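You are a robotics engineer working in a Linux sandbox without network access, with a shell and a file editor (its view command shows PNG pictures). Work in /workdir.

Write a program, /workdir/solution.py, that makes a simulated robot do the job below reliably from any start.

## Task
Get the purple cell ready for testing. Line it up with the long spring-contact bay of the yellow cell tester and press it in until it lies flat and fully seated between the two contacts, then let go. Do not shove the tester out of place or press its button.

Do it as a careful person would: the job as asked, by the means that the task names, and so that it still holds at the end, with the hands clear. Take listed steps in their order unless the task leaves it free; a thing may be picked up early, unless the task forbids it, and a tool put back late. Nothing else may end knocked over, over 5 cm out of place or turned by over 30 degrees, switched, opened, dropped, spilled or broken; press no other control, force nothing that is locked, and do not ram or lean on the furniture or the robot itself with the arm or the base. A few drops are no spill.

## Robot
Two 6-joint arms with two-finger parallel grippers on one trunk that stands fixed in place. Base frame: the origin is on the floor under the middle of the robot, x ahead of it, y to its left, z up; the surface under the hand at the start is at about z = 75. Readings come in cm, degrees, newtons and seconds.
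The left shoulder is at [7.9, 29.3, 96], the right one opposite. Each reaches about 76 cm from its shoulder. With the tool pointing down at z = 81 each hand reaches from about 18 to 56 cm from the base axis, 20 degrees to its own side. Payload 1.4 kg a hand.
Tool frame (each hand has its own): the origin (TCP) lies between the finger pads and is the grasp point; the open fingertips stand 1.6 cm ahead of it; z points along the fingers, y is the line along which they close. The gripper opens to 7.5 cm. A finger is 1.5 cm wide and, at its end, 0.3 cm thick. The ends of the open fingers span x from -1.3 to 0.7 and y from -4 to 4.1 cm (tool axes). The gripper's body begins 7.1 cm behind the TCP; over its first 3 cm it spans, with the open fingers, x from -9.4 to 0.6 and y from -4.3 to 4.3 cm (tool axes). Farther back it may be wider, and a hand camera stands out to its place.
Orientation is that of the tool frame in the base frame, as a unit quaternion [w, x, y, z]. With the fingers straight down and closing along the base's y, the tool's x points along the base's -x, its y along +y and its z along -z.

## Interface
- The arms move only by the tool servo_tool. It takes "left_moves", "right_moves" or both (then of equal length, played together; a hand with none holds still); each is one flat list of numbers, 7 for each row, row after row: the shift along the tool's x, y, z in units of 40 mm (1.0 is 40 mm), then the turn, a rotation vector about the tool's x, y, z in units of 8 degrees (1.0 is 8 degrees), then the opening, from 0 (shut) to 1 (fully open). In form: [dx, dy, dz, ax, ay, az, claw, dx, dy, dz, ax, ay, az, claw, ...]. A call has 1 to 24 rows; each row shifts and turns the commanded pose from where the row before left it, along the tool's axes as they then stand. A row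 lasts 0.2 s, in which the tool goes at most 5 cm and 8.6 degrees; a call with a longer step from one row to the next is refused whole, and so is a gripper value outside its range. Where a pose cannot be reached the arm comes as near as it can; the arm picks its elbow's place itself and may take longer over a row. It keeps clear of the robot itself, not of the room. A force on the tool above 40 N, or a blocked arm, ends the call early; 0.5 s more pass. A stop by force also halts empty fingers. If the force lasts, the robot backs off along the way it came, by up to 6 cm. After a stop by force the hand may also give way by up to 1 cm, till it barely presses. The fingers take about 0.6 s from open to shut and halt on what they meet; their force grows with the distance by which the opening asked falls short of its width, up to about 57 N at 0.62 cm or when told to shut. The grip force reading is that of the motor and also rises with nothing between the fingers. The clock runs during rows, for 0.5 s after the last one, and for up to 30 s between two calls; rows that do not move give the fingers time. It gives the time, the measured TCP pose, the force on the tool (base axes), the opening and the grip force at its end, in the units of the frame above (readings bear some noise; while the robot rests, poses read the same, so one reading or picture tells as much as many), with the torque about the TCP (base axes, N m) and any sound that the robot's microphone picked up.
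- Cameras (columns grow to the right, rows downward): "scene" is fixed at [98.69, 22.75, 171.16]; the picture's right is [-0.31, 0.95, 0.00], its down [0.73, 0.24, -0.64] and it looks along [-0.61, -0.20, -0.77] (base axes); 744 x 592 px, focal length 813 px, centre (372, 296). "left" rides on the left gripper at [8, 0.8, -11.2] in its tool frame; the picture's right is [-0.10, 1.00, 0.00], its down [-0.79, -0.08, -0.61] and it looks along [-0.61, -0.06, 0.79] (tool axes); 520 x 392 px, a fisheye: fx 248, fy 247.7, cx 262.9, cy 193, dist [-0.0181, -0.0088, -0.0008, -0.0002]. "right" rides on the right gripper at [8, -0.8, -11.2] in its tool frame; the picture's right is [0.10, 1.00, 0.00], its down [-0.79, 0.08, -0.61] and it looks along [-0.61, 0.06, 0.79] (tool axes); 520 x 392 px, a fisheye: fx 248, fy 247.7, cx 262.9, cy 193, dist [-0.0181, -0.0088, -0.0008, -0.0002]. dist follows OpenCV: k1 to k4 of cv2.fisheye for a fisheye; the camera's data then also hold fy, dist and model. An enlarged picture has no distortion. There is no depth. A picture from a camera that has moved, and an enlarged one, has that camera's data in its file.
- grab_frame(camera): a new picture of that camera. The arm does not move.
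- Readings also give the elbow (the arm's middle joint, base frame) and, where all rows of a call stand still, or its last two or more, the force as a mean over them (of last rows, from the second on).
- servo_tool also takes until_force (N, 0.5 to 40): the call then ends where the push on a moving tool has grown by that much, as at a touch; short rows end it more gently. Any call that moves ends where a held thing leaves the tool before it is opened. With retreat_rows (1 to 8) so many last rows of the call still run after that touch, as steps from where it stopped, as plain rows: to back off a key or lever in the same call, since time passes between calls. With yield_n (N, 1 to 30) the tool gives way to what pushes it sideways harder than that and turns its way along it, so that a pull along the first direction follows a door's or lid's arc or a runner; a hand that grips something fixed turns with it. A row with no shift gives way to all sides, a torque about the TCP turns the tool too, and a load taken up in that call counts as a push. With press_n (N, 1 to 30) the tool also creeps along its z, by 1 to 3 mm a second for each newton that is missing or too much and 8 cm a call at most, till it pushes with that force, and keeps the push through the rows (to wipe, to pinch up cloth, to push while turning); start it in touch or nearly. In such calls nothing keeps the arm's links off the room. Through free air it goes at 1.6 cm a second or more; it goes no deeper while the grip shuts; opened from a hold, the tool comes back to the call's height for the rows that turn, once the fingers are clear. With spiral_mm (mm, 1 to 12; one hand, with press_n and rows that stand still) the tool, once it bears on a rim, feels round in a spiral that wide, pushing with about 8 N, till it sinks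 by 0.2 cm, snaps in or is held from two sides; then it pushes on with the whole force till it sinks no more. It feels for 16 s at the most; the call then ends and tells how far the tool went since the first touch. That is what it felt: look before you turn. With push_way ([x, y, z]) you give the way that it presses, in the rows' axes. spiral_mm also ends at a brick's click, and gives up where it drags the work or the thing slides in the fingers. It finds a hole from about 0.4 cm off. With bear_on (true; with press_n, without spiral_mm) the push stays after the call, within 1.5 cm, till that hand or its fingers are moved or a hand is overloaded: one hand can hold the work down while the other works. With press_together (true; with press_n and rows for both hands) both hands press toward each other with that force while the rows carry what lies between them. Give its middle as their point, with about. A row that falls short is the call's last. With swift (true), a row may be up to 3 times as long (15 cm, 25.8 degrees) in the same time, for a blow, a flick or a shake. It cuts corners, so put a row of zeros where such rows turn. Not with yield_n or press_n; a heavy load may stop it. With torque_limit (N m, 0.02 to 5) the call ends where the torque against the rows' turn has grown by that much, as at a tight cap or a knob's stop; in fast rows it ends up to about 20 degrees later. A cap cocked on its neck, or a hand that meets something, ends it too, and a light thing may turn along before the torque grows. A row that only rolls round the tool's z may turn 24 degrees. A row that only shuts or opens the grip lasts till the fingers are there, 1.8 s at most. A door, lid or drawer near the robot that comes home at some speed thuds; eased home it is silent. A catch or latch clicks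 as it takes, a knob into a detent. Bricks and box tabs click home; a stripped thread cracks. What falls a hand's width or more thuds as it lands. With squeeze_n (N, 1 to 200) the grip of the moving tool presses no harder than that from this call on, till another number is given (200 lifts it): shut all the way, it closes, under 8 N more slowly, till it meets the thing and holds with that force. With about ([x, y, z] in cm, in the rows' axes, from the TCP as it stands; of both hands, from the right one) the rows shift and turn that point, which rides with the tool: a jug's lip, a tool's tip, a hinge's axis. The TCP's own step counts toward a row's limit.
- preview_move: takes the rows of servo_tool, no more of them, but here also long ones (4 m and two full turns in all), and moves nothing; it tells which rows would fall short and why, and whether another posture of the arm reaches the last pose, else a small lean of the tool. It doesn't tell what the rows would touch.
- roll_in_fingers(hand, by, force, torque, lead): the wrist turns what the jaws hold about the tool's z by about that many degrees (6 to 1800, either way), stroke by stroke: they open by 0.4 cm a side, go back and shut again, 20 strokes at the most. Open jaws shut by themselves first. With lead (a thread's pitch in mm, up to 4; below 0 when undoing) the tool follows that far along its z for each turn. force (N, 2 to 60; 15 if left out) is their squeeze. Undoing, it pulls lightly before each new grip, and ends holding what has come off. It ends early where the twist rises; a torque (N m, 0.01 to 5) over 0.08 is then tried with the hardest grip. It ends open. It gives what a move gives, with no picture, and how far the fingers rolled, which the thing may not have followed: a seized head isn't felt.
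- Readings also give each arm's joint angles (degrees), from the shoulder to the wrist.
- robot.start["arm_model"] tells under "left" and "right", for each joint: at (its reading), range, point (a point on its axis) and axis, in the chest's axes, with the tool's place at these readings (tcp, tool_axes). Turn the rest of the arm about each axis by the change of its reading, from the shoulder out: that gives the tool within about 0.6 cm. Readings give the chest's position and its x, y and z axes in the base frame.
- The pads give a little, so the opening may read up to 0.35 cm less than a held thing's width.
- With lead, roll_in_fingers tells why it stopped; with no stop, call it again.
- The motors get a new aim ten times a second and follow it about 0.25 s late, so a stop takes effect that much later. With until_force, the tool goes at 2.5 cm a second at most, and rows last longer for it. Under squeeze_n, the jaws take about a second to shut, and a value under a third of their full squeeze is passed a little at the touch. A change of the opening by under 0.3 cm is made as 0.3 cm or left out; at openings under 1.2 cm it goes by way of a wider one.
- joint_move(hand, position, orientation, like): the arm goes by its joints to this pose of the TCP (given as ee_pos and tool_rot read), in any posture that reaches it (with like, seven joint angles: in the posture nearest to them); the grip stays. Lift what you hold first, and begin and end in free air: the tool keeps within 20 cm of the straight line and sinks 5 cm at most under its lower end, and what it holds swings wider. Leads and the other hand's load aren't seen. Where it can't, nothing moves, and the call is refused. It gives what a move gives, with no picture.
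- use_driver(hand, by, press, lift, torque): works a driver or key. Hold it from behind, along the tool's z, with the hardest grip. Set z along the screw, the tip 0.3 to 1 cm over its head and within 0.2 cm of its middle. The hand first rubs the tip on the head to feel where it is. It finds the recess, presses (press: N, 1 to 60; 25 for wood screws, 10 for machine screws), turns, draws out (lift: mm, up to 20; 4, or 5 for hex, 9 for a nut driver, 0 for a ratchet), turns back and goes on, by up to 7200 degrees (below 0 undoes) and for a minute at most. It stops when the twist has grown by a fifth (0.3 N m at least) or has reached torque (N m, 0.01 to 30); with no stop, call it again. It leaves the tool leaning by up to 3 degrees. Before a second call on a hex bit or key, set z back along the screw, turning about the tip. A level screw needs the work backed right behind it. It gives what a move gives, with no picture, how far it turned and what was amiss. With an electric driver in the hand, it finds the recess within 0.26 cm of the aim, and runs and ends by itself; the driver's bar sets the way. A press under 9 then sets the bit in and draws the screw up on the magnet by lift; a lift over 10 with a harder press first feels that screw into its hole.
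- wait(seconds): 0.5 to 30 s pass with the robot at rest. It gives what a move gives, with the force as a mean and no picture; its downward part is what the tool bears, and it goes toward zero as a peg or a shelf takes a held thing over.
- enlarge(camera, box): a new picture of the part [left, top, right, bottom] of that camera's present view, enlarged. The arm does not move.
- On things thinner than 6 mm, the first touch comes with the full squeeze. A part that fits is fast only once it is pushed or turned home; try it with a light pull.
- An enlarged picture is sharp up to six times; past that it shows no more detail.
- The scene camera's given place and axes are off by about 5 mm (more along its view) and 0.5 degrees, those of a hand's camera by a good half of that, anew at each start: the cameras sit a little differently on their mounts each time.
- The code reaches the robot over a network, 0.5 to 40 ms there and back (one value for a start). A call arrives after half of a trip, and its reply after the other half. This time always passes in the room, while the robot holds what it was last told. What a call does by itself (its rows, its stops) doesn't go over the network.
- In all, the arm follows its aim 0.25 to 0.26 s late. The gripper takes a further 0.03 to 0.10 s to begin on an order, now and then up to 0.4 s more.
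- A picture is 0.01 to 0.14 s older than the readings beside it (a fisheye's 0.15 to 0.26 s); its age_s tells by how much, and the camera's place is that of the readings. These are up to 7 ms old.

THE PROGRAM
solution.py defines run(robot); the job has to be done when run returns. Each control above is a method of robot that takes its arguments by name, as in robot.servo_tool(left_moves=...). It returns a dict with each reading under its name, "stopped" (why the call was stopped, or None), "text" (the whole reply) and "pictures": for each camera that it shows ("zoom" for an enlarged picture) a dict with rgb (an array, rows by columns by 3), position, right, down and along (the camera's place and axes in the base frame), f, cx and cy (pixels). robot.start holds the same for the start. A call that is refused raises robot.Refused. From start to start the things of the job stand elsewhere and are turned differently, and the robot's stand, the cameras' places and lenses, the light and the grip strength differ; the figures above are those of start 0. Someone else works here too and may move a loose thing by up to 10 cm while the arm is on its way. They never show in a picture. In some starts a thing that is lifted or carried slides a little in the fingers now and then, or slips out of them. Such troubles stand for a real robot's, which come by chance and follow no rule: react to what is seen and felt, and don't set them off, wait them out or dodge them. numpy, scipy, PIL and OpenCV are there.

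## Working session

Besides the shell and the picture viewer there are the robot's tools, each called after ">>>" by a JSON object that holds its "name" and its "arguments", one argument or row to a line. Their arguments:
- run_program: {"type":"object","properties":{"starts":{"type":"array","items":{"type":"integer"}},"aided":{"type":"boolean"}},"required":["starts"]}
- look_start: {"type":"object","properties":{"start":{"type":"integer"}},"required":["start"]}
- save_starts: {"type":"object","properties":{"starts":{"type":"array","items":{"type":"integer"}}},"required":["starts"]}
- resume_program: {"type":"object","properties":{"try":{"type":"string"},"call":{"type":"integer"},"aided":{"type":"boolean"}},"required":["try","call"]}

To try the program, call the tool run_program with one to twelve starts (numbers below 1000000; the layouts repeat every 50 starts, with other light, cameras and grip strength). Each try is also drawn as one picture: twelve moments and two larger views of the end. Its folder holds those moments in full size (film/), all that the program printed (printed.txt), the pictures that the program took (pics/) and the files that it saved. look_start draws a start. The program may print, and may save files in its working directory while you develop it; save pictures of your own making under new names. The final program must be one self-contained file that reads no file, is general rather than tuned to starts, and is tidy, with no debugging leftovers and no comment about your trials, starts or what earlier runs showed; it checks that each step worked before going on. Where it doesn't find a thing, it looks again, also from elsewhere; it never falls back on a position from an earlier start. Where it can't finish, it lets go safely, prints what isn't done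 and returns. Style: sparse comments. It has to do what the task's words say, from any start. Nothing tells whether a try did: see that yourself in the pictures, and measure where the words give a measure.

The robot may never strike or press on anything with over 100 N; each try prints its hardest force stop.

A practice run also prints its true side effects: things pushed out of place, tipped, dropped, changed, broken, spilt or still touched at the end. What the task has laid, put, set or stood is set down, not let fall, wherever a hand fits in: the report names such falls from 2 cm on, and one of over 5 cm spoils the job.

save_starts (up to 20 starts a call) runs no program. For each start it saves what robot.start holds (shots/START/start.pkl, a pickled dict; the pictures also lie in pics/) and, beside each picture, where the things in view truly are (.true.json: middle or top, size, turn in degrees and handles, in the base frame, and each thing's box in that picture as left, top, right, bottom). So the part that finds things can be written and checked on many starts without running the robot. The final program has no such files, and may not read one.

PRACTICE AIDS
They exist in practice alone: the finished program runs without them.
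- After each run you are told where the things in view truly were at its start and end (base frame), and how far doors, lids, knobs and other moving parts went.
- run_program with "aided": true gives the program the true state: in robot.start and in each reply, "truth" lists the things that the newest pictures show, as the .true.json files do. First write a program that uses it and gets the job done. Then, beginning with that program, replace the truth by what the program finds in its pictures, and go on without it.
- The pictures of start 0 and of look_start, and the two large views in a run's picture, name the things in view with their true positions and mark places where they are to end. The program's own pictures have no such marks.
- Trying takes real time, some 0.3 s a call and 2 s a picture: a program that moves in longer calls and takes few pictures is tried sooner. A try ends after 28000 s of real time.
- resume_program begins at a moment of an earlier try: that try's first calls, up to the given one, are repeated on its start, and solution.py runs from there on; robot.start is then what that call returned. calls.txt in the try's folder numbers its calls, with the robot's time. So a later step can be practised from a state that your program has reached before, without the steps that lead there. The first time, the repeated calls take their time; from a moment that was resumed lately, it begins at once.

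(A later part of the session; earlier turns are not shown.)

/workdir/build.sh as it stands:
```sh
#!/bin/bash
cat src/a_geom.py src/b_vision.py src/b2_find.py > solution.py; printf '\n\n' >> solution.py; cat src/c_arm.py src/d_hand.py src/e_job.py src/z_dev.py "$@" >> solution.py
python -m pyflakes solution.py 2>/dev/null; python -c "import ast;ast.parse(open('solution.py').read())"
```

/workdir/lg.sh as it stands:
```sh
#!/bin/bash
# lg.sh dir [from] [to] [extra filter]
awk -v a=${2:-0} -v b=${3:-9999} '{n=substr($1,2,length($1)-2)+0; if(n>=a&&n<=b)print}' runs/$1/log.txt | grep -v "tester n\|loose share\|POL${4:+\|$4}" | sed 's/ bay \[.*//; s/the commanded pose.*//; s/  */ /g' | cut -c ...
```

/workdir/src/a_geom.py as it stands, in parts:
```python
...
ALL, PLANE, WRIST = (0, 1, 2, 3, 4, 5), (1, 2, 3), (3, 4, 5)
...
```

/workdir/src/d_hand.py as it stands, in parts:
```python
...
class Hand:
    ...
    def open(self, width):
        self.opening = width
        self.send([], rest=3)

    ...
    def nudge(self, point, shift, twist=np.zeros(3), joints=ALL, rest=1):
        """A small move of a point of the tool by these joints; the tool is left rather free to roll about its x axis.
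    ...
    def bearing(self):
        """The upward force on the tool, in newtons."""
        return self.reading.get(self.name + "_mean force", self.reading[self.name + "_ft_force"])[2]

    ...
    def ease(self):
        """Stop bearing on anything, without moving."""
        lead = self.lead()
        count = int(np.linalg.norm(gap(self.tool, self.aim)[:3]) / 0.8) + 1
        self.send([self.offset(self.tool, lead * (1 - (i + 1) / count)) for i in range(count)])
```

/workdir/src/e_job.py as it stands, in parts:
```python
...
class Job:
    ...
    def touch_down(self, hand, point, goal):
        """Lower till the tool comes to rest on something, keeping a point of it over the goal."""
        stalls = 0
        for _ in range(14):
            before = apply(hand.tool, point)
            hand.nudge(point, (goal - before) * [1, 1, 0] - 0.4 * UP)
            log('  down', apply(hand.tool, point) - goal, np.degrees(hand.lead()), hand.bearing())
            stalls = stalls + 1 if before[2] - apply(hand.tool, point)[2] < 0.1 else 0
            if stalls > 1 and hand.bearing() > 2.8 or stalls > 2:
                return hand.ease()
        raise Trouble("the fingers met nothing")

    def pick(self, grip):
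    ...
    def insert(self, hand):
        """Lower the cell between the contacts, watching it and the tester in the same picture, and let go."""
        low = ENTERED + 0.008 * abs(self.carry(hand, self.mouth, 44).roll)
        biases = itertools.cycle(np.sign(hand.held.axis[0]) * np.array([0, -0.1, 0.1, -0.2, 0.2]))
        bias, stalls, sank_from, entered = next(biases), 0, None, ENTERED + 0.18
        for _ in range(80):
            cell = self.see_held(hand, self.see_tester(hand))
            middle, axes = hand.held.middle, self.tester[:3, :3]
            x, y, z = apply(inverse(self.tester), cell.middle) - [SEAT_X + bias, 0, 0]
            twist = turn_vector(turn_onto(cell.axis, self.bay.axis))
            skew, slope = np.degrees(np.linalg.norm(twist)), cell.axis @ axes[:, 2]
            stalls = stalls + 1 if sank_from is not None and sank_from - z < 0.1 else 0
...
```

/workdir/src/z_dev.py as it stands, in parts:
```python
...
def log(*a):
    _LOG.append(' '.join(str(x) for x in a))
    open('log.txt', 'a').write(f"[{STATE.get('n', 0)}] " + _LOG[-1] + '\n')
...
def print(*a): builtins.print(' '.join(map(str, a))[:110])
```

>>> {"name": "run_program", "arguments": {
  "starts": [8,9,11,13,17,21,24,31],
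  "aided": true
}}

```text
start 8: the program ran to its end; ended at 91 s after 80 calls; force stops 0; side effects: none; picture: runs/026_start8/film.png
truly, at the start (base frame, cm): lithium cell middle [41.7, -9.3, 75.7], turned 62.0 degrees; tester bay top [55.9, 0.6, 76.2], turned 45.0 degrees; right pad reverse key middle [45.5, -29.2, 77.5], slid to -0.0 (shut 0.0, open 0.2); lithium cell middle [46.5, -25.7, 75.9], turned -129.0 degrees; left pad reverse key middle [49.7, -24.1, 77.5], slid to -0.0 (shut 0.0, open 0.2); remote control lid middle [48.1, -26.9, 77.0], turned to -0.0 degrees (shut 0.0, open 125.0); right pad inner key middle [47.3, -29.2, 77.5], slid to -0.0 (shut 0.0, open 0.2); left pad inner key middle [49.7, -26.0, 77.5], slid to -0.0 (shut 0.0, open 0.2); right pad outer key middle [45.7, -31.1, 77.5], slid to -0.0 (shut 0.0, open 0.2); left pad outer key middle [51.6, -23.9, 77.5], slid to -0.0 (shut 0.0, open 0.2); remote control middle [48.2, -27.1, 76.0], turned -129.0 degrees; right pad forward key middle [47.6, -31.0, 77.5], slid to -0.0 (shut 0.0, open 0.2); left pad forward key middle [51.7, -25.8, 77.5], slid to -0.0 (shut 0.0, open 0.2); near small motor middle [47.0, -35.2, 75.8], turned 53.0 degrees; near gear motor middle [46.0, -37.0, 75.5], turned 71.0 degrees; far small motor flag middle [54.1, -33.5, 75.8], turned to 0.0 degrees (shut 0.0, open 360.0)
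truly, at the end (base frame, cm): lithium cell middle [55.9, 0.8, 76.9], turned 46.0 degrees; tester bay top [55.9, 0.7, 76.2], turned 44.0 degrees; test button middle [55.6, 3.9, 76.5], slid to -0.0 (shut 0.0, open 0.2); cell tester middle [54.1, 2.6, 76.2], turned 44.0 degrees; craft stick offcut middle [69.1, 1.9, 75.1], turned -35.0 degrees; craft stick middle [65.4, -11.0, 75.1], turned -132.0 degrees; craft stick middle [67.8, -9.5, 75.1], turned -125.0 degrees; craft stick middle [71.1, -5.2, 75.1], turned -127.0 degrees; lithium cell middle [29.0, -45.3, 76.1], turned -134.0 degrees; craft stick middle [70.2, -8.1, 75.1], turned -132.0 degrees; cell tray middle [30.8, -47.0, 75.7], turned -135.0 degrees; spare motor middle [19.4, -49.2, 75.8], turned -75.0 degrees; left pad outer key middle [51.6, -23.9, 77.5], slid to -0.0 (shut 0.0, open 0.2); left pad reverse key middle [49.7, -24.1, 77.5], slid to -0.0 (shut 0.0, open 0.2); right pad outer key middle [45.7, -31.1, 77.5], slid to -0.0 (shut 0.0, open 0.2); right pad reverse key middle [45.5, -29.2, 77.5], slid to -0.0 (shut 0.0, open 0.2)
truly, parts that move: right pad reverse key slides from 0 (shut) to 2 (open) mm: -0 at the start, -0 to -0 on the way, -0 at the end; left pad reverse key slides from 0 (shut) to 2 (open) mm: -0 at the start, -0 to -0 on the way, -0 at the end; remote control lid turns from 0 (shut) to 125 (open) degrees: -0 at the start, -0 to -0 on the way, -0 at the end; right pad inner key slides from 0 (shut) to 2 (open) mm: -0 at the start, -0 to -0 on the way, -0 at the end; left pad inner key slides from 0 (shut) to 2 (open) mm: -0 at the start, -0 to -0 on the way, -0 at the end; right pad outer key slides from 0 (shut) to 2 (open) mm: -0 at the start, -0 to -0 on the way, -0 at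 the end; left pad outer key slides from 0 (shut) to 2 (open) mm: -0 at the start, -0 to -0 on the way, -0 at the end; right pad forward key slides from 0 (shut) to 2 (open) mm: -0 at the start, -0 to -0 on the way, -0 at the end
The cell is seated in the tester.
TRUE [0.07 0.07 1.9 ] yaw 46.0 bay [55.9, 0.7] 44.0

start 9: the program ran to its end; ended at 71 s after 54 calls; force stops 0; side effects: none; picture: runs/026_start9/film.png
truly, at the start (base frame, cm): lithium cell middle [41.3, -8.6, 75.7], turned 38.0 degrees; tester bay top [48.9, 0.6, 76.2], turned 45.0 degrees; left pad reverse key middle [42.6, -24.1, 77.5], slid to -0.0 (shut 0.0, open 0.2); left pad inner key middle [42.7, -26.0, 77.5], slid to -0.0 (shut 0.0, open 0.2); left pad outer key middle [44.6, -23.9, 77.5], slid to -0.0 (shut 0.0, open 0.2); remote control lid middle [41.0, -26.9, 77.0], turned to -0.0 degrees (shut 0.0, open 125.0); lithium cell middle [39.4, -25.7, 75.9], turned -129.0 degrees; right pad reverse key middle [38.4, -29.2, 77.5], slid to -0.0 (shut 0.0, open 0.2); left pad forward key middle [44.6, -25.8, 77.5], slid to -0.0 (shut 0.0, open 0.2); right pad inner key middle [40.2, -29.2, 77.5], slid to -0.0 (shut 0.0, open 0.2); right pad outer key middle [38.6, -31.1, 77.5], slid to -0.0 (shut 0.0, open 0.2); remote control middle [41.1, -27.1, 76.0], turned -129.0 degrees; right pad forward key middle [40.5, -31.0, 77.5], slid to -0.0 (shut 0.0, open 0.2); near small motor flag middle [39.5, -34.9, 75.8], turned to -0.0 degrees (shut 0.0, open 360.0); near small motor middle [39.9, -35.2, 75.8], turned 53.0 degrees; near gear motor flag middle [36.9, -36.3, 75.5], turned to 0.0 degrees (shut 0.0, open 360.0)
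truly, at the end (base frame, cm): lithium cell middle [48.9, 0.6, 76.9], turned 45.0 degrees; tester bay top [48.9, 0.6, 76.2], turned 45.0 degrees; test button middle [48.5, 3.8, 76.5], slid to -0.0 (shut 0.0, open 0.2); cell tester middle [47.0, 2.5, 76.2], turned 45.0 degrees; craft stick offcut middle [62.0, 1.9, 75.1], turned -35.0 degrees; craft stick middle [58.3, -11.0, 75.1], turned -132.0 degrees; craft stick middle [60.7, -9.5, 75.1], turned -125.0 degrees; craft stick middle [64.1, -5.2, 75.1], turned -127.0 degrees; lithium cell middle [22.0, -45.3, 76.1], turned -134.0 degrees; right pad outer key middle [38.6, -31.1, 77.5], slid to -0.0 (shut 0.0, open 0.2); right pad reverse key middle [38.4, -29.2, 77.5], slid to -0.0 (shut 0.0, open 0.2); near gear motor flag middle [36.9, -36.3, 75.5], turned to 0.0 degrees (shut 0.0, open 360.0); cell tray middle [23.7, -47.0, 75.7], turned -135.0 degrees; right pad forward key middle [40.5, -31.0, 77.5], slid to -0.0 (shut 0.0, open 0.2); right pad inner key middle [40.2, -29.2, 77.5], slid to -0.0 (shut 0.0, open 0.2); near gear motor middle [39.0, -37.0, 75.5], turned 71.0 degrees
truly, parts that move: left pad reverse key slides from 0 (shut) to 2 (open) mm: -0 at the start, -0 to -0 on the way, -0 at the end; left pad inner key slides from 0 (shut) to 2 (open) mm: -0 at the start, -0 to -0 on the way, -0 at the end; left pad outer key slides from 0 (shut) to 2 (open) mm: -0 at the start, -0 to -0 on the way, -0 at the end; remote control lid turns from 0 (shut) to 125 (open) degrees: -0 at the start, -0 to -0 on the way, -0 at the end; right pad reverse key slides from 0 (shut) to 2 (open) mm: -0 at the start, -0 to -0 on the way, -0 at the end; left pad forward key slides from 0 (shut) to 2 (open) mm: -0 at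 the start, -0 to -0 on the way, -0 at the end; right pad inner key slides from 0 (shut) to 2 (open) mm: -0 at the start, -0 to -0 on the way, -0 at the end; right pad outer key slides from 0 (shut) to 2 (open) mm: -0 at the start, -0 to -0 on the way, -0 at the end
The cell is seated in the tester.
TRUE [0.  0.  1.9] yaw 45.0 bay [48.9, 0.6] 45.0

start 11: the program ran to its end; ended at 96 s after 82 calls; force stops 0; side effects: none; picture: runs/026_start11/film.png
truly, at the start (base frame, cm): lithium cell middle [29.5, -13.2, 75.7], turned 103.0 degrees; tester bay top [45.3, 4.2, 76.2], turned 45.0 degrees; left pad reverse key middle [39.0, -20.6, 77.5], slid to -0.0 (shut 0.0, open 0.2); left pad inner key middle [39.1, -22.4, 77.5], slid to -0.0 (shut 0.0, open 0.2); left pad outer key middle [41.0, -20.4, 77.5], slid to -0.0 (shut 0.0, open 0.2); left pad forward key middle [41.1, -22.3, 77.5], slid to -0.0 (shut 0.0, open 0.2); remote control lid middle [37.5, -23.4, 77.0], turned to -0.0 degrees (shut 0.0, open 125.0); right pad inner key middle [36.7, -25.7, 77.5], slid to -0.0 (shut 0.0, open 0.2); right pad reverse key middle [34.9, -25.7, 77.5], slid to -0.0 (shut 0.0, open 0.2); lithium cell middle [35.9, -22.1, 75.9], turned -129.0 degrees; right pad outer key middle [35.1, -27.5, 77.5], slid to -0.0 (shut 0.0, open 0.2); right pad forward key middle [36.9, -27.5, 77.5], slid to -0.0 (shut 0.0, open 0.2); remote control middle [37.6, -23.5, 76.0], turned -129.0 degrees; near small motor flag middle [36.0, -31.3, 75.8], turned to -0.0 degrees (shut 0.0, open 360.0); near small motor middle [36.4, -31.7, 75.8], turned 53.0 degrees; far small motor flag middle [43.5, -30.0, 75.8], turned to 0.0 degrees (shut 0.0, open 360.0)
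truly, at the end (base frame, cm): lithium cell middle [45.3, 4.2, 76.9], turned 45.0 degrees; tester bay top [45.3, 4.2, 76.2], turned 45.0 degrees; test button middle [45.0, 7.3, 76.5], slid to -0.0 (shut 0.0, open 0.2); cell tester middle [43.5, 6.0, 76.2], turned 45.0 degrees; craft stick offcut middle [58.5, 5.4, 75.1], turned -35.0 degrees; craft stick middle [54.8, -7.4, 75.1], turned -132.0 degrees; craft stick middle [57.2, -6.0, 75.1], turned -125.0 degrees; craft stick middle [60.5, -1.7, 75.1], turned -127.0 degrees; craft stick middle [59.6, -4.6, 75.1], turned -132.0 degrees; right pad outer key middle [35.1, -27.5, 77.5], slid to -0.0 (shut 0.0, open 0.2); near gear motor flag middle [33.3, -32.7, 75.5], turned to 0.0 degrees (shut 0.0, open 360.0); lithium cell middle [18.4, -41.8, 76.1], turned -134.0 degrees; right pad reverse key middle [34.9, -25.7, 77.5], slid to -0.0 (shut 0.0, open 0.2); near gear motor middle [35.4, -33.5, 75.5], turned 71.0 degrees; right pad forward key middle [36.9, -27.5, 77.5], slid to -0.0 (shut 0.0, open 0.2); cell tray middle [20.2, -43.5, 75.7], turned -135.0 degrees
truly, parts that move: left pad reverse key slides from 0 (shut) to 2 (open) mm: -0 at the start, -0 to -0 on the way, -0 at the end; left pad inner key slides from 0 (shut) to 2 (open) mm: -0 at the start, -0 to -0 on the way, -0 at the end; left pad outer key slides from 0 (shut) to 2 (open) mm: -0 at the start, -0 to -0 on the way, -0 at the end; left pad forward key slides from 0 (shut) to 2 (open) mm: -0 at the start, -0 to -0 on the way, -0 at the end; remote control lid turns from 0 (shut) to 125 (open) degrees: -0 at the start, -0 to -0 on the way, -0 at the end; right pad inner key slides from 0 (shut) to 2 (open) mm: -0 at the start, -0 to -0 on the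 way, -0 at the end; right pad reverse key slides from 0 (shut) to 2 (open) mm: -0 at the start, -0 to -0 on the way, -0 at the end; right pad outer key slides from 0 (shut) to 2 (open) mm: -0 at the start, -0 to -0 on the way, -0 at the end
The cell is seated in the tester.
TRUE [0.  0.  1.9] yaw 45.0 bay [45.3, 4.2] 45.0

start 13: the program ran to its end; ended at 244 s after 244 calls; force stops 0; side effects: none; picture: runs/026_start13/film.png
truly, at the start (base frame, cm): lithium cell middle [43.4, -0.7, 75.7], turned 129.0 degrees; tester bay top [55.9, 7.7, 76.2], turned 45.0 degrees; right pad reverse key middle [45.5, -22.1, 77.5], slid to -0.0 (shut 0.0, open 0.2); right pad outer key middle [45.7, -24.0, 77.5], slid to -0.0 (shut 0.0, open 0.2); lithium cell middle [46.5, -18.6, 75.9], turned -129.0 degrees; right pad inner key middle [47.3, -22.1, 77.5], slid to -0.0 (shut 0.0, open 0.2); remote control lid middle [48.1, -19.8, 77.0], turned to -0.0 degrees (shut 0.0, open 125.0); left pad reverse key middle [49.7, -17.0, 77.5], slid to -0.0 (shut 0.0, open 0.2); left pad inner key middle [49.7, -18.9, 77.5], slid to -0.0 (shut 0.0, open 0.2); right pad forward key middle [47.6, -24.0, 77.5], slid to -0.0 (shut 0.0, open 0.2); remote control middle [48.2, -20.0, 76.0], turned -129.0 degrees; left pad outer key middle [51.6, -16.8, 77.5], slid to -0.0 (shut 0.0, open 0.2); left pad forward key middle [51.7, -18.7, 77.5], slid to -0.0 (shut 0.0, open 0.2); near gear motor flag middle [43.9, -29.2, 75.5], turned to 0.0 degrees (shut 0.0, open 360.0); near small motor flag middle [46.6, -27.8, 75.8], turned to -0.0 degrees (shut 0.0, open 360.0); near small motor middle [47.0, -28.1, 75.8], turned 53.0 degrees
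truly, at the end (base frame, cm): lithium cell middle [55.6, 7.6, 76.9], turned 43.0 degrees; tester bay top [55.6, 7.6, 76.2], turned 42.0 degrees; test button middle [55.4, 10.8, 76.5], slid to -0.0 (shut 0.0, open 0.2); cell tester middle [53.8, 9.5, 76.2], turned 42.0 degrees; craft stick offcut middle [69.1, 9.0, 75.1], turned -35.0 degrees; craft stick middle [65.4, -3.9, 75.1], turned -132.0 degrees; lithium cell middle [29.0, -38.2, 76.1], turned -134.0 degrees; craft stick middle [67.8, -2.5, 75.1], turned -125.0 degrees; craft stick middle [71.1, 1.9, 75.1], turned -127.0 degrees; craft stick middle [70.2, -1.0, 75.1], turned -132.0 degrees; cell tray middle [30.8, -39.9, 75.7], turned -135.0 degrees; spare motor middle [19.4, -42.1, 75.8], turned -75.0 degrees; solder coil middle [21.2, -48.1, 75.4], turned -135.0 degrees; left pad outer key middle [51.6, -16.8, 77.5], slid to -0.0 (shut 0.0, open 0.2); left pad reverse key middle [49.7, -17.0, 77.5], slid to -0.0 (shut 0.0, open 0.2); brass tip cleaner middle [29.0, -52.3, 76.1], turned -135.0 degrees
truly, parts that move: right pad reverse key slides from 0 (shut) to 2 (open) mm: -0 at the start, -0 to -0 on the way, -0 at the end; right pad outer key slides from 0 (shut) to 2 (open) mm: -0 at the start, -0 to -0 on the way, -0 at the end; right pad inner key slides from 0 (shut) to 2 (open) mm: -0 at the start, -0 to -0 on the way, -0 at the end; remote control lid turns from 0 (shut) to 125 (open) degrees: -0 at the start, -0 to -0 on the way, -0 at the end; left pad reverse key slides from 0 (shut) to 2 (open) mm: -0 at the start, -0 to -0 on the way, -0 at the end; left pad inner key slides from 0 (shut) to 2 (open) mm: -0 at the start, -0 to -0 on the way, -0 at the end; right pad forward key slides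 from 0 (shut) to 2 (open) mm: -0 at the start, -0 to -0 on the way, -0 at the end; left pad outer key slides from 0 (shut) to 2 (open) mm: -0 at the start, -0 to -0 on the way, -0 at the end
The cell is seated in the tester.
TRUE [0.  0.  1.9] yaw 43.0 bay [55.6, 7.6] 42.0

start 17: the program ran to its end; ended at 177 s after 153 calls; force stops 0; side effects: none; picture: runs/026_start17/film.png
truly, at the start (base frame, cm): lithium cell middle [48.6, -9.1, 75.7], turned 96.0 degrees; tester bay top [59.5, 4.2, 76.2], turned 45.0 degrees; right pad reverse key middle [49.0, -25.7, 77.5], slid to -0.0 (shut 0.0, open 0.2); right pad outer key middle [49.2, -27.5, 77.5], slid to -0.0 (shut 0.0, open 0.2); right pad inner key middle [50.8, -25.7, 77.5], slid to -0.0 (shut 0.0, open 0.2); lithium cell middle [50.0, -22.1, 75.9], turned -129.0 degrees; remote control lid middle [51.6, -23.4, 77.0], turned to -0.0 degrees (shut 0.0, open 125.0); right pad forward key middle [51.1, -27.5, 77.5], slid to -0.0 (shut 0.0, open 0.2); left pad reverse key middle [53.2, -20.6, 77.5], slid to -0.0 (shut 0.0, open 0.2); left pad inner key middle [53.3, -22.4, 77.5], slid to -0.0 (shut 0.0, open 0.2); remote control middle [51.7, -23.5, 76.0], turned -129.0 degrees; near gear motor flag middle [47.5, -32.7, 75.5], turned to 0.0 degrees (shut 0.0, open 360.0); left pad outer key middle [55.2, -20.4, 77.5], slid to -0.0 (shut 0.0, open 0.2); near small motor flag middle [50.1, -31.3, 75.8], turned to -0.0 degrees (shut 0.0, open 360.0); near small motor middle [50.5, -31.7, 75.8], turned 53.0 degrees; left pad forward key middle [55.2, -22.3, 77.5], slid to -0.0 (shut 0.0, open 0.2)
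truly, at the end (base frame, cm): lithium cell middle [59.5, 4.1, 76.9], turned 44.0 degrees; tester bay top [59.5, 4.1, 76.2], turned 45.0 degrees; test button middle [59.2, 7.3, 76.5], slid to -0.0 (shut 0.0, open 0.2); cell tester middle [57.7, 5.9, 76.2], turned 45.0 degrees; craft stick middle [74.7, -1.7, 75.1], turned -127.0 degrees; lithium cell middle [32.6, -41.8, 76.1], turned -134.0 degrees; spare motor middle [22.9, -45.6, 75.8], turned -75.0 degrees; cell tray middle [34.3, -43.5, 75.7], turned -135.0 degrees; solder coil middle [24.7, -51.6, 75.4], turned -135.0 degrees; left pad outer key middle [55.2, -20.4, 77.5], slid to -0.0 (shut 0.0, open 0.2); left pad reverse key middle [53.2, -20.6, 77.5], slid to -0.0 (shut 0.0, open 0.2); spare motor middle [16.2, -53.0, 75.8], turned -155.0 degrees; cardboard plate middle [84.1, 6.4, 75.1], turned -131.0 degrees; left pad forward key middle [55.2, -22.3, 77.5], slid to -0.0 (shut 0.0, open 0.2); left pad inner key middle [53.3, -22.4, 77.5], slid to -0.0 (shut 0.0, open 0.2); brass tip cleaner middle [32.5, -55.9, 76.1], turned -135.0 degrees
truly, parts that move: right pad reverse key slides from 0 (shut) to 2 (open) mm: -0 at the start, -0 to -0 on the way, -0 at the end; right pad outer key slides from 0 (shut) to 2 (open) mm: -0 at the start, -0 to -0 on the way, -0 at the end; right pad inner key slides from 0 (shut) to 2 (open) mm: -0 at the start, -0 to -0 on the way, -0 at the end; remote control lid turns from 0 (shut) to 125 (open) degrees: -0 at the start, -0 to -0 on the way, -0 at the end; right pad forward key slides from 0 (shut) to 2 (open) mm: -0 at the start, -0 to -0 on the way, -0 at the end; left pad reverse key slides from 0 (shut) to 2 (open) mm: -0 at the start, -0 to -0 on the way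, -0 at the end; left pad inner key slides from 0 (shut) to 2 (open) mm: -0 at the start, -0 to -0 on the way, -0 at the end; near gear motor flag turns from 0 (shut) to 360 (open) degrees: 0 at the start, 0 to 0 on the way, 0 at the end
TROUBLE the cell is not where it was
The cell is seated in the tester.
TRUE [0.  0.  1.9] yaw 44.0 bay [59.5, 4.1] 45.0

start 21: the program ran to its end; ended at 91 s after 82 calls; force stops 0; side effects: none; picture: runs/026_start21/film.png
truly, at the start (base frame, cm): lithium cell middle [46.0, 1.2, 75.7], turned -72.0 degrees; tester bay top [55.9, 7.7, 76.2], turned 45.0 degrees; test button middle [55.6, 10.9, 76.5], slid to -0.0 (shut 0.0, open 0.2); cell tester middle [54.1, 9.6, 76.2], turned 45.0 degrees; right pad reverse key middle [45.5, -22.1, 77.5], slid to -0.0 (shut 0.0, open 0.2); lithium cell middle [46.5, -18.6, 75.9], turned -129.0 degrees; left pad reverse key middle [49.7, -17.0, 77.5], slid to -0.0 (shut 0.0, open 0.2); right pad outer key middle [45.7, -24.0, 77.5], slid to -0.0 (shut 0.0, open 0.2); remote control lid middle [48.1, -19.8, 77.0], turned to -0.0 degrees (shut 0.0, open 125.0); right pad inner key middle [47.3, -22.1, 77.5], slid to -0.0 (shut 0.0, open 0.2); left pad inner key middle [49.7, -18.9, 77.5], slid to -0.0 (shut 0.0, open 0.2); remote control middle [48.2, -20.0, 76.0], turned -129.0 degrees; right pad forward key middle [47.6, -24.0, 77.5], slid to -0.0 (shut 0.0, open 0.2); left pad outer key middle [51.6, -16.8, 77.5], slid to -0.0 (shut 0.0, open 0.2); left pad forward key middle [51.7, -18.7, 77.5], slid to -0.0 (shut 0.0, open 0.2); near gear motor flag middle [43.9, -29.2, 75.5], turned to 0.0 degrees (shut 0.0, open 360.0)
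truly, at the end (base frame, cm): lithium cell middle [55.9, 7.7, 76.9], turned 46.0 degrees; tester bay top [55.9, 7.7, 76.2], turned 45.0 degrees; test button middle [55.6, 10.9, 76.5], slid to -0.0 (shut 0.0, open 0.2); cell tester middle [54.1, 9.5, 76.2], turned 45.0 degrees; craft stick offcut middle [69.1, 9.0, 75.1], turned -35.0 degrees; lithium cell middle [29.0, -38.2, 76.1], turned -134.0 degrees; craft stick middle [65.4, -3.9, 75.1], turned -132.0 degrees; cell tray middle [30.8, -39.9, 75.7], turned -135.0 degrees; craft stick middle [67.8, -2.5, 75.1], turned -125.0 degrees; spare motor middle [19.4, -42.1, 75.8], turned -75.0 degrees; craft stick middle [71.1, 1.9, 75.1], turned -127.0 degrees; craft stick middle [70.2, -1.0, 75.1], turned -132.0 degrees; solder coil middle [21.2, -48.1, 75.4], turned -135.0 degrees; left pad outer key middle [51.6, -16.8, 77.5], slid to -0.0 (shut 0.0, open 0.2); left pad reverse key middle [49.7, -17.0, 77.5], slid to -0.0 (shut 0.0, open 0.2); brass tip cleaner middle [29.0, -52.3, 76.1], turned -135.0 degrees
truly, parts that move: test button slides from 0 (shut) to 2 (open) mm: -0 at the start, -0 to -0 on the way, -0 at the end; right pad reverse key slides from 0 (shut) to 2 (open) mm: -0 at the start, -0 to -0 on the way, -0 at the end; left pad reverse key slides from 0 (shut) to 2 (open) mm: -0 at the start, -0 to -0 on the way, -0 at the end; right pad outer key slides from 0 (shut) to 2 (open) mm: -0 at the start, -0 to -0 on the way, -0 at the end; remote control lid turns from 0 (shut) to 125 (open) degrees: -0 at the start, -0 to -0 on the way, -0 at the end; right pad inner key slides from 0 (shut) to 2 (open) mm: -0 at the start, -0 to -0 on the way, -0 at the end; left pad inner key slides from 0 (shut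) to 2 (open) mm: -0 at the start, -0 to -0 on the way, -0 at the end; right pad forward key slides from 0 (shut) to 2 (open) mm: -0 at the start, -0 to -0 on the way, -0 at the end
The cell is seated in the tester.
TRUE [0.  0.  1.9] yaw 46.0 bay [55.9, 7.7] 45.0

start 24: the program ran to its end; ended at 146 s after 154 calls; force stops 0; side effects: none; picture: runs/026_start24/film.png
truly, at the start (base frame, cm): lithium cell middle [47.1, -3.1, 75.7], turned 11.0 degrees; tester bay top [55.9, 7.7, 76.2], turned 45.0 degrees; right pad reverse key middle [45.5, -22.1, 77.5], slid to -0.0 (shut 0.0, open 0.2); lithium cell middle [46.5, -18.6, 75.9], turned -129.0 degrees; right pad outer key middle [45.7, -24.0, 77.5], slid to -0.0 (shut 0.0, open 0.2); right pad inner key middle [47.3, -22.1, 77.5], slid to -0.0 (shut 0.0, open 0.2); remote control lid middle [48.1, -19.8, 77.0], turned to -0.0 degrees (shut 0.0, open 125.0); left pad reverse key middle [49.7, -17.0, 77.5], slid to -0.0 (shut 0.0, open 0.2); left pad inner key middle [49.7, -18.9, 77.5], slid to -0.0 (shut 0.0, open 0.2); right pad forward key middle [47.6, -24.0, 77.5], slid to -0.0 (shut 0.0, open 0.2); remote control middle [48.2, -20.0, 76.0], turned -129.0 degrees; left pad outer key middle [51.6, -16.8, 77.5], slid to -0.0 (shut 0.0, open 0.2); left pad forward key middle [51.7, -18.7, 77.5], slid to -0.0 (shut 0.0, open 0.2); near gear motor flag middle [43.9, -29.2, 75.5], turned to 0.0 degrees (shut 0.0, open 360.0); near small motor flag middle [46.6, -27.8, 75.8], turned to -0.0 degrees (shut 0.0, open 360.0); near small motor middle [47.0, -28.1, 75.8], turned 53.0 degrees
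truly, at the end (base frame, cm): lithium cell middle [55.8, 7.5, 76.9], turned 45.0 degrees; tester bay top [55.8, 7.5, 76.2], turned 44.0 degrees; test button middle [55.6, 10.7, 76.5], slid to -0.0 (shut 0.0, open 0.2); cell tester middle [54.0, 9.4, 76.2], turned 44.0 degrees; lithium cell middle [29.0, -38.2, 76.1], turned -134.0 degrees; craft stick middle [65.4, -3.9, 75.1], turned -132.0 degrees; cell tray middle [30.8, -39.9, 75.7], turned -135.0 degrees; spare motor middle [19.4, -42.1, 75.8], turned -75.0 degrees; craft stick middle [67.8, -2.5, 75.1], turned -125.0 degrees; craft stick middle [71.1, 1.9, 75.1], turned -127.0 degrees; craft stick middle [70.2, -1.0, 75.1], turned -132.0 degrees; solder coil middle [21.2, -48.1, 75.4], turned -135.0 degrees; brass tip cleaner middle [29.0, -52.3, 76.1], turned -135.0 degrees; left pad outer key middle [51.6, -16.8, 77.5], slid to -0.0 (shut 0.0, open 0.2); left pad reverse key middle [49.7, -17.0, 77.5], slid to -0.0 (shut 0.0, open 0.2); spare motor middle [12.7, -49.5, 75.8], turned -155.0 degrees
truly, parts that move: right pad reverse key slides from 0 (shut) to 2 (open) mm: -0 at the start, -0 to -0 on the way, -0 at the end; right pad outer key slides from 0 (shut) to 2 (open) mm: -0 at the start, -0 to -0 on the way, -0 at the end; right pad inner key slides from 0 (shut) to 2 (open) mm: -0 at the start, -0 to -0 on the way, -0 at the end; remote control lid turns from 0 (shut) to 125 (open) degrees: -0 at the start, -0 to -0 on the way, -0 at the end; left pad reverse key slides from 0 (shut) to 2 (open) mm: -0 at the start, -0 to -0 on the way, -0 at the end; left pad inner key slides from 0 (shut) to 2 (open) mm: -0 at the start, -0 to -0 on the way, -0 at the end; right pad forward key slides from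 0 (shut) to 2 (open) mm: -0 at the start, -0 to -0 on the way, -0 at the end; left pad outer key slides from 0 (shut) to 2 (open) mm: -0 at the start, -0 to -0 on the way, -0 at the end
The cell is seated in the tester.
TRUE [0.  0.  1.9] yaw 45.0 bay [55.8, 7.5] 44.0

start 31: the program ran to its end; ended at 159 s after 123 calls; force stops 0; side effects: none; picture: runs/026_start31/film.png
truly, at the start (base frame, cm): lithium cell middle [43.4, -11.6, 75.7], turned 33.0 degrees; tester bay top [59.5, 4.2, 76.2], turned 45.0 degrees; right pad reverse key middle [49.0, -25.7, 77.5], slid to -0.0 (shut 0.0, open 0.2); lithium cell middle [50.0, -22.1, 75.9], turned -129.0 degrees; right pad outer key middle [49.2, -27.5, 77.5], slid to -0.0 (shut 0.0, open 0.2); right pad inner key middle [50.8, -25.7, 77.5], slid to -0.0 (shut 0.0, open 0.2); remote control lid middle [51.6, -23.4, 77.0], turned to -0.0 degrees (shut 0.0, open 125.0); left pad reverse key middle [53.2, -20.6, 77.5], slid to -0.0 (shut 0.0, open 0.2); left pad inner key middle [53.3, -22.4, 77.5], slid to -0.0 (shut 0.0, open 0.2); right pad forward key middle [51.1, -27.5, 77.5], slid to -0.0 (shut 0.0, open 0.2); remote control middle [51.7, -23.5, 76.0], turned -129.0 degrees; left pad outer key middle [55.2, -20.4, 77.5], slid to -0.0 (shut 0.0, open 0.2); left pad forward key middle [55.2, -22.3, 77.5], slid to -0.0 (shut 0.0, open 0.2); near gear motor flag middle [47.5, -32.7, 75.5], turned to 0.0 degrees (shut 0.0, open 360.0); near small motor flag middle [50.1, -31.3, 75.8], turned to -0.0 degrees (shut 0.0, open 360.0); near small motor middle [50.5, -31.7, 75.8], turned 53.0 degrees
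truly, at the end (base frame, cm): lithium cell middle [59.4, 4.2, 76.9], turned 45.0 degrees; tester bay top [59.4, 4.2, 76.2], turned 45.0 degrees; test button middle [59.0, 7.4, 76.5], slid to -0.0 (shut 0.0, open 0.2); cell tester middle [57.5, 6.0, 76.2], turned 45.0 degrees; craft stick middle [68.9, -7.4, 75.1], turned -132.0 degrees; craft stick middle [71.3, -6.0, 75.1], turned -125.0 degrees; craft stick middle [74.7, -1.7, 75.1], turned -127.0 degrees; lithium cell middle [32.6, -41.8, 76.1], turned -134.0 degrees; craft stick middle [73.8, -4.6, 75.1], turned -132.0 degrees; spare motor middle [22.9, -45.6, 75.8], turned -75.0 degrees; cell tray middle [34.3, -43.5, 75.7], turned -135.0 degrees; solder coil middle [24.7, -51.6, 75.4], turned -135.0 degrees; left pad outer key middle [55.2, -20.4, 77.5], slid to -0.0 (shut 0.0, open 0.2); left pad reverse key middle [53.2, -20.6, 77.5], slid to -0.0 (shut 0.0, open 0.2); spare motor middle [16.2, -53.0, 75.8], turned -155.0 degrees; cardboard plate middle [84.1, 6.4, 75.1], turned -131.0 degrees
truly, parts that move: right pad reverse key slides from 0 (shut) to 2 (open) mm: -0 at the start, -0 to -0 on the way, -0 at the end; right pad outer key slides from 0 (shut) to 2 (open) mm: -0 at the start, -0 to -0 on the way, -0 at the end; right pad inner key slides from 0 (shut) to 2 (open) mm: -0 at the start, -0 to -0 on the way, -0 at the end; remote control lid turns from 0 (shut) to 125 (open) degrees: -0 at the start, -0 to -0 on the way, -0 at the end; left pad reverse key slides from 0 (shut) to 2 (open) mm: -0 at the start, -0 to -0 on the way, -0 at the end; left pad inner key slides from 0 (shut) to 2 (open) mm: -0 at the start, -0 to -0 on the way, -0 at the end; right pad forward key slides from 0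 (shut) to 2 (open) mm: -0 at the start, -0 to -0 on the way, -0 at the end; left pad outer key slides from 0 (shut) to 2 (open) mm: -0 at the start, -0 to -0 on the way, -0 at the end
The cell is seated in the tester.
TRUE [0.  0.  1.9] yaw 45.0 bay [59.4, 4.2] 45.0
```

```bash
cd /workdir && ./lg.sh 026_start13 20 400 "down\|held\|cell\|free\|astride\|touch" | sed 's/ lead \[[^]]*\]//; s/\] at \(\[[^]]*\]\) \[[^]]*\]/] \1/; s/ yaw.*//; s/\(\.[0-9][0-9]\)[0-9]*/\1/g' | cut -c1-100 | paste - - | head -70
```

```text
[27] shut 1.29 [0.12 0.09 0.81] TRUE [-14.5 2.9 0.7]	[32] carry 1.0 0 -5.80 TRUE [-14.42 3.11 4.4 ]
[51] tester [56.74 9.46 75. ] [0.71 0.7 0. ]	[57] plan left -1 0 -6 None
[73] shut 1.29 [ 0.04 -0.03 -0.13] TRUE [-9.26 9.69 0.7 ]	[78] carry -1.0 16 -6.15 TRUE [-9.33 9.62 4.8 ]
[80] [1.51 1.2 5.02] 0.63 TRUE [1.48 1.2 5. ]	[82] [0.6 0.32 4.67] 0.58 TRUE [0.64 0.35 4.7 ]
[84] [ 0.02 -0.06 4.06] 0.96 TRUE [ 0.07 -0.07 4.1 ]	[86] [ 0. -0.09 3.71] 1.27 TRUE [ 0. -0.14 3.7 ]
[88] [-0.07 0.04 3.12] 0.86 TRUE [-0.07 0.07 3.1 ]	[90] [-0.06 0.03 2.99] 2.35 TRUE [-0.07 0.07 3. ]
[92] [-0.05 0.03 2.98] 3.27 TRUE [0. 0. 3.]	[94] [-0.03 0.01 2.93] 3.85 TRUE [0. 0. 3.]
[94] blocked -0.02 2.92 -0.02	[97] [-0.16 0.3 2.99] -2.47 TRUE [-0.14 0.28 3. ]
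[97] blocked -0.16 2.98 -0.02	[100] [-0.22 0.42 3.19] -2.62 TRUE [-0.21 0.35 3.1 ]
[102] [-0.09 0.25 3.16] -1.5 TRUE [-0.14 0.28 3.2 ]	[104] [0.18 0.12 3.17] -0.65 TRUE [0.14 0.14 3.2 ]
[106] [ 0.18 -0.01 3.21] -0.28 TRUE [ 0.14 -0. 3.2 ]	[108] [ 0.17 -0.02 3.22] -0.46 TRUE [ 0.14 -0. 3.2 ]
[110] [ 0.1 -0.04 3.25] -0.73 TRUE [ 0.07 -0.07 3.3 ]	[112] [ 0.27 -0.37 3.15] 1.76 TRUE [ 0.21 -0.35 3.2 ]
[112] blocked 0.27 3.14 -0.00	[115] [ 0.22 -0.31 3.21] -2.13 TRUE [ 0.21 -0.35 3.2 ]
[117] [0.15 0.02 3.02] -0.74 TRUE [ 0.14 -0. 3. ]	[119] [0.13 0.04 3.04] 1.95 TRUE [0.07 0.07 3. ]
[121] [0.1 0.11 3.03] 1.83 TRUE [0.07 0.07 3. ]	[121] blocked 0.09 3.03 -0.00
[124] [-0.03 0.37 3.01] -2.68 TRUE [-0.07 0.35 3. ]	[126] [0.03 0.23 3. ] 1.17 TRUE [-0.07 0.21 3. ]
[126] blocked 0.03 3.00 -0.01	[129] [0. 0.48 2.95] -2.48 TRUE [-0.08 0.49 3. ]
[129] blocked 0.00 2.94 -0.00	[132] [-0.09 0.76 3.08] -2.78 TRUE [-0.15 0.7 3.1 ]
[132] blocked -0.09 3.07 -0.01	[135] [-0.19 0.91 3.17] -2.6 TRUE [-0.23 0.92 3.2 ]
[137] [-0.02 0.44 3.84] -2.3 TRUE [-0.08 0.49 3.9 ]	[139] [-0.07 0.01 4. ] -1.14 TRUE [-0.14 -0. 4. ]
[141] [ 0.06 -0.25 4.02] 1.32 TRUE [ 0. -0.28 4. ]	[143] [ 0.01 -0.16 3.7 ] 1.33 TRUE [-0.07 -0.21 3.7 ]
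[145] [-0.19 0.25 3.59] -0.85 TRUE [-0.22 0.21 3.6 ]	[147] [-0.15 0.06 3.72] -0.79 TRUE [-0.21 0.07 3.7 ]
[149] [ 0.01 -0.11 3.71] -0.55 TRUE [-0.07 -0.07 3.8 ]	[151] [-0.07 -0.1 3.7 ] -0.83 TRUE [-0.14 -0.14 3.7 ]
[153] [-0.11 -0.07 3.53] 1.16 TRUE [-0.14 -0.14 3.5 ]	[155] [-0.07 -0.12 3.08] 2.41 TRUE [-0.14 -0.14 3.1 ]
[157] [-0.05 -0.11 2.95] 2.72 TRUE [-0.14 -0.14 3. ]	[159] [-0.08 -0.11 2.95] 3.2 TRUE [-0.14 -0.14 2.9 ]
[161] [-0.07 -0.12 2.94] 3.88 TRUE [-0.14 -0.14 2.9 ]	[161] blocked -0.06 2.94 -0.03
[164] [-0.15 0.11 3.1 ] -2.86 TRUE [-0.21 0.07 3.1 ]	[164] blocked -0.15 3.09 -0.03
[167] [-0.15 0.23 3.13] -2.38 TRUE [-0.08 0.21 3.1 ]	[167] blocked -0.14 3.12 -0.03
[170] [-0.14 0.33 3.24] -2.14 TRUE [-0.15 0.28 3.3 ]	[172] [0.23 0.35 3.56] -1.97 TRUE [0.27 0.29 3.7 ]
[174] [0.31 0.05 3.72] -0.5 TRUE [0.28 0.01 3.7 ]	[176] [ 0.33 -0.12 3.75] -0.35 TRUE [ 0.29 -0.13 3.8 ]
[178] [ 0.24 -0.02 3.75] -0.87 TRUE [ 0.21 -0.06 3.8 ]	[180] [ 0.17 -0.01 3.44] 1.46 TRUE [0.14 0. 3.4 ]
[182] [ 0.27 -0.16 3.18] 2.45 TRUE [ 0.22 -0.2 3.2 ]	[184] [ 0.25 -0.16 3.2 ] -0.12 TRUE [ 0.22 -0.2 3.2 ]
[186] [ 0.25 -0.16 3.2 ] 2.01 TRUE [ 0.22 -0.2 3.2 ]	[188] [ 0.26 -0.18 3.17] 3.81 TRUE [ 0.22 -0.2 3.2 ]
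[188] blocked 0.25 3.17 -0.00	[191] [0.16 0.03 3.27] -2.77 TRUE [0.14 0. 3.3 ]
[193] [0.28 0.04 3.6 ] -2.18 TRUE [0.28 0.01 3.6 ]	[195] [-0.17 -0.08 3.88] -1.42 TRUE [-0.21 -0.08 3.9 ]
[197] [-0.14 0.05 3.45] 1.31 TRUE [-0.21 0.06 3.5 ]	[199] [-0.18 -0.01 3.48] 0.05 TRUE [-0.28 -0.01 3.5 ]
[201] [-0.22 -0.04 3.31] 1.23 TRUE [-0.21 -0.08 3.3 ]	[203] [-0.14 -0.12 2.97] 2.14 TRUE [-0.14 -0.15 3. ]
[205] [-0.15 -0.11 2.98] 3.46 TRUE [-0.14 -0.15 3. ]	[207] [-0.11 -0.13 2.93] 3.53 TRUE [-0.14 -0.15 3. ]
[207] blocked -0.11 2.92 -0.01	[210] [-0.16 0.01 3.35] -2.61 TRUE [-0.21 -0.08 3.3 ]
[212] [-0.05 0.06 3.28] -0.84 TRUE [-0.07 0.07 3.3 ]	[214] [-0.07 0.13 3.1 ] -0.58 TRUE [-0.15 0.13 3.1 ]
[216] [-0.02 -0. 3.11] 0.83 TRUE [-0.07 -0.07 3.1 ]	[218] [ 0.04 -0.11 2.96] 0.98 TRUE [ 0.01 -0.14 3. ]
[220] [0.03 0.02 2.42] 1.39 TRUE [0.07 0.07 2.5 ]	[227] on tester [-0.04 -0.03 2.4 ] [ 1. 0. -0.01] 0.96 TRUE [0. 0. 2.4]
[238] pushed [ 0.14 0.42 -0.96] [ 0.03 3.69 3.35 4.36 3.76 -1.15] 12.03 snap 0.82 TRUE [0. 0. 1.9]	[243] on tester [-0.05 0. 1.89] [ 1. 0.01 -0. ] 0.85 TRUE [0. 0. 1.9]
```

```bash
cd /workdir && cat > summ.py <<'E'
import sys,glob,re,numpy as np
def vec(s): return [np.array(x.split(),float) for x in re.findall(r'\[([-\d\. e]+)\]',s)]
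for run in sorted(sum([glob.glob(f'runs/{a}*') for a in sys.argv[1:]],[])):
    L=[l.split('] ',1)[1].strip() for l in open(run+'/log.txt') if l.startswith('[')]
    at=[l for l in L if l.startswith('at ')]
    E=np.array([vec(l)[0]-vec(l)[3] for l in at if 'TRUE' in l and vec(l)[0][2]<4]) if any('TRUE' in l for l in at) else np.zeros((1,3))
    car=[l.split()[1:4] for l in L if l.startswith('carry')]
    print(run[5:],'looks',len(at),'blocked',sum(l.startswith('blocked') for l in L),'picks',sum(l.startswith('shut') for l in L),'press',sum(l.startswith('pushed') for l in L),'trouble',sum(l.startswith('TROUBLE') for l in L),'err',np.median(E,0).round(2),'grip',[round(float(v)) for v in car[-1]] if car else '', 'minshare',min([float(l.split()[-2]) for l in L if l.startswith('held')] or [0]))
E
python summ.py 025 026
```

```text
025_start14 looks 13 blocked 1 picks 1 press 1 trouble 0 err [-0.29  0.03 -0.19] grip [1, 0, 13] minshare 0.34
025_start18 looks 26 blocked 6 picks 1 press 1 trouble 0 err [ 0.26 -0.08 -0.2 ] grip [-1, 16, 14] minshare 0.26
025_start2 looks 43 blocked 8 picks 1 press 1 trouble 0 err [ 0.06 -0.02 -0.08] grip [-1, 12, -13] minshare 0.6
025_start25 looks 111 blocked 13 picks 2 press 1 trouble 5 err [ 1.6  -0.08 -1.54] grip [-1, 12, 25] minshare 0.21
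025_start6 looks 24 blocked 6 picks 1 press 1 trouble 0 err [-0.07  0.02 -0.11] grip [1, -8, -12] minshare 0.58
025_start7 looks 6 blocked 0 picks 1 press 1 trouble 0 err [-0.02 -0.02 -0.08] grip [1, -44, -19] minshare 0.43
026_start11 looks 14 blocked 1 picks 1 press 1 trouble 0 err [-0.06  0.08 -0.12] grip [1, 0, -5] minshare 0.47
026_start13 looks 65 blocked 12 picks 2 press 1 trouble 0 err [ 0.03  0.02 -0.01] grip [-1, 16, -6] minshare 0.47
026_start17 looks 23 blocked 2 picks 2 press 1 trouble 1 err [0.08 0.02 0.07] grip [1, -24, -6] minshare 0.44
026_start21 looks 17 blocked 1 picks 1 press 1 trouble 0 err [ 0.05 -0.03 -0.06] grip [-1, 16, -12] minshare 0.49
026_start24 looks 50 blocked 9 picks 1 press 1 trouble 0 err [ 0.05 -0.01 -0.06] grip [-1, 12, -13] minshare 0.55
026_start31 looks 10 blocked 0 picks 2 press 1 trouble 0 err [0.07 0.02 0.01] grip [1, -24, -7] minshare 0.42
026_start8 looks 12 blocked 1 picks 1 press 1 trouble 0 err [-0.06  0.04  0.06] grip [-1, 20, -6] minshare 0.41
026_start9 looks 6 blocked 0 picks 1 press 1 trouble 0 err [ 0.   -0.05 -0.08] grip [1, -4, -6] minshare 0.47
```

```bash
cd /workdir && cat > win.py <<'E'
import sys,glob,re,numpy as np
def vec(s): return [np.array(x.split(),float) for x in re.findall(r'\[([-\d\. e]+)\]',s)]
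for run in sorted(sum([glob.glob(f'runs/{a}*') for a in sys.argv[1:]],[])):
    L=[l.split('] ',1)[1].strip() for l in open(run+'/log.txt') if l.startswith('[')]
    out=[]; prev=None; side=0; was=False; E=[]
    for l in L:
        if l.startswith('carry'): side=float(l.split()[1])
        if not l.startswith('at ') or 'TRUE' not in l: continue
        e,_,_,t=vec(l)[:4]; F=float(l.split('] ')[3].split()[0]); E.append(e[0]-t[0])
        if prev is not None and prev[1][2]>2.75 and t[2]<2.75: out.append(f'IN({prev[0][0]:.2f}>{e[0]:.2f})')
        b=F>2.7 and 2.75<t[2]<3.35
        if b and not was: out.append(f"{'c' if t[2]<3.05 else 'P'}{e[0]:.2f}")
        was=b; prev=e,t
    print(run[5:],int(side),f'err {np.median(E or [0]):.2f}',' '.join(out[-9:]))
E
python win.py 016 020 023 025 026
```

```text
016_start1 1 err 0.02 IN(0.00>-0.04)
016_start23 1 err 0.00 IN(-0.02>-0.09)
016_start27 1 err -0.04 
016_start3 1 err 0.04 IN(-0.01>0.00)
016_start36 1 err -0.12 c0.02 IN(-0.04>-0.07)
016_start5 1 err 0.04 IN(0.04>0.03)
020_start10 1 err -0.31 c0.04 P-0.07 P0.13 P0.15 P-0.02 IN(0.02>0.03)
020_start23 1 err 0.11 IN(0.05>0.06)
020_start27 1 err 0.00 
020_start36 1 err -0.03 IN(-0.03>0.03)
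023_start27 1 err 0.01 IN(0.06>0.09)
025_start14 1 err -0.27 P-0.02 IN(-0.20>-0.25)
025_start18 -1 err 0.25 P0.03 IN(0.13>0.18)
025_start2 -1 err 0.06 c0.01 P0.16 c-0.09 P0.22 P-0.21 IN(0.08>0.04)
025_start25 -1 err 1.60 P0.14 c-0.18 IN(0.11>0.06)
025_start6 1 err -0.06 c0.02 IN(-0.08>-0.06)
025_start7 1 err -0.03 
026_start11 1 err -0.06 c0.01 IN(-0.10>-0.09)
026_start13 -1 err 0.03 c-0.05 c-0.05 P0.26 c-0.15 IN(0.04>0.03)
026_start17 1 err 0.09 c-0.08 c-0.07 IN(0.02>0.11)
026_start21 -1 err 0.04 c0.03 IN(0.03>0.08)
026_start24 -1 err 0.05 c-0.06 P0.12 P0.17 P-0.13 c-0.05 IN(0.03>0.05)
026_start31 1 err 0.07 IN(0.02>-0.00)
026_start8 -1 err -0.06 IN(0.00>-0.00)
026_start9 1 err 0.00 IN(-0.03>-0.02)
```

```bash
cd /workdir && python - <<'E'
s=open('src/e_job.py').read()
s=s.replace("np.array([0, -0.1, 0.1, -0.2, 0.2]))","np.array([-0.04, 0.05, -0.13, 0.14, -0.22]))")
s=s.replace("""                hand.ease()
                hand.nudge(middle, axes @ [0, 0, 3.6 - z], joints=PLANE, rest=2)
""","""                if hand.bearing() > 0:
                    hand.ease()
                hand.nudge(middle, axes @ [0, 0, 3.6 - z], joints=PLANE, rest=2)
""")
open('src/e_job.py','w').write(s)
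E
./build.sh
```

```text
(no output)
```

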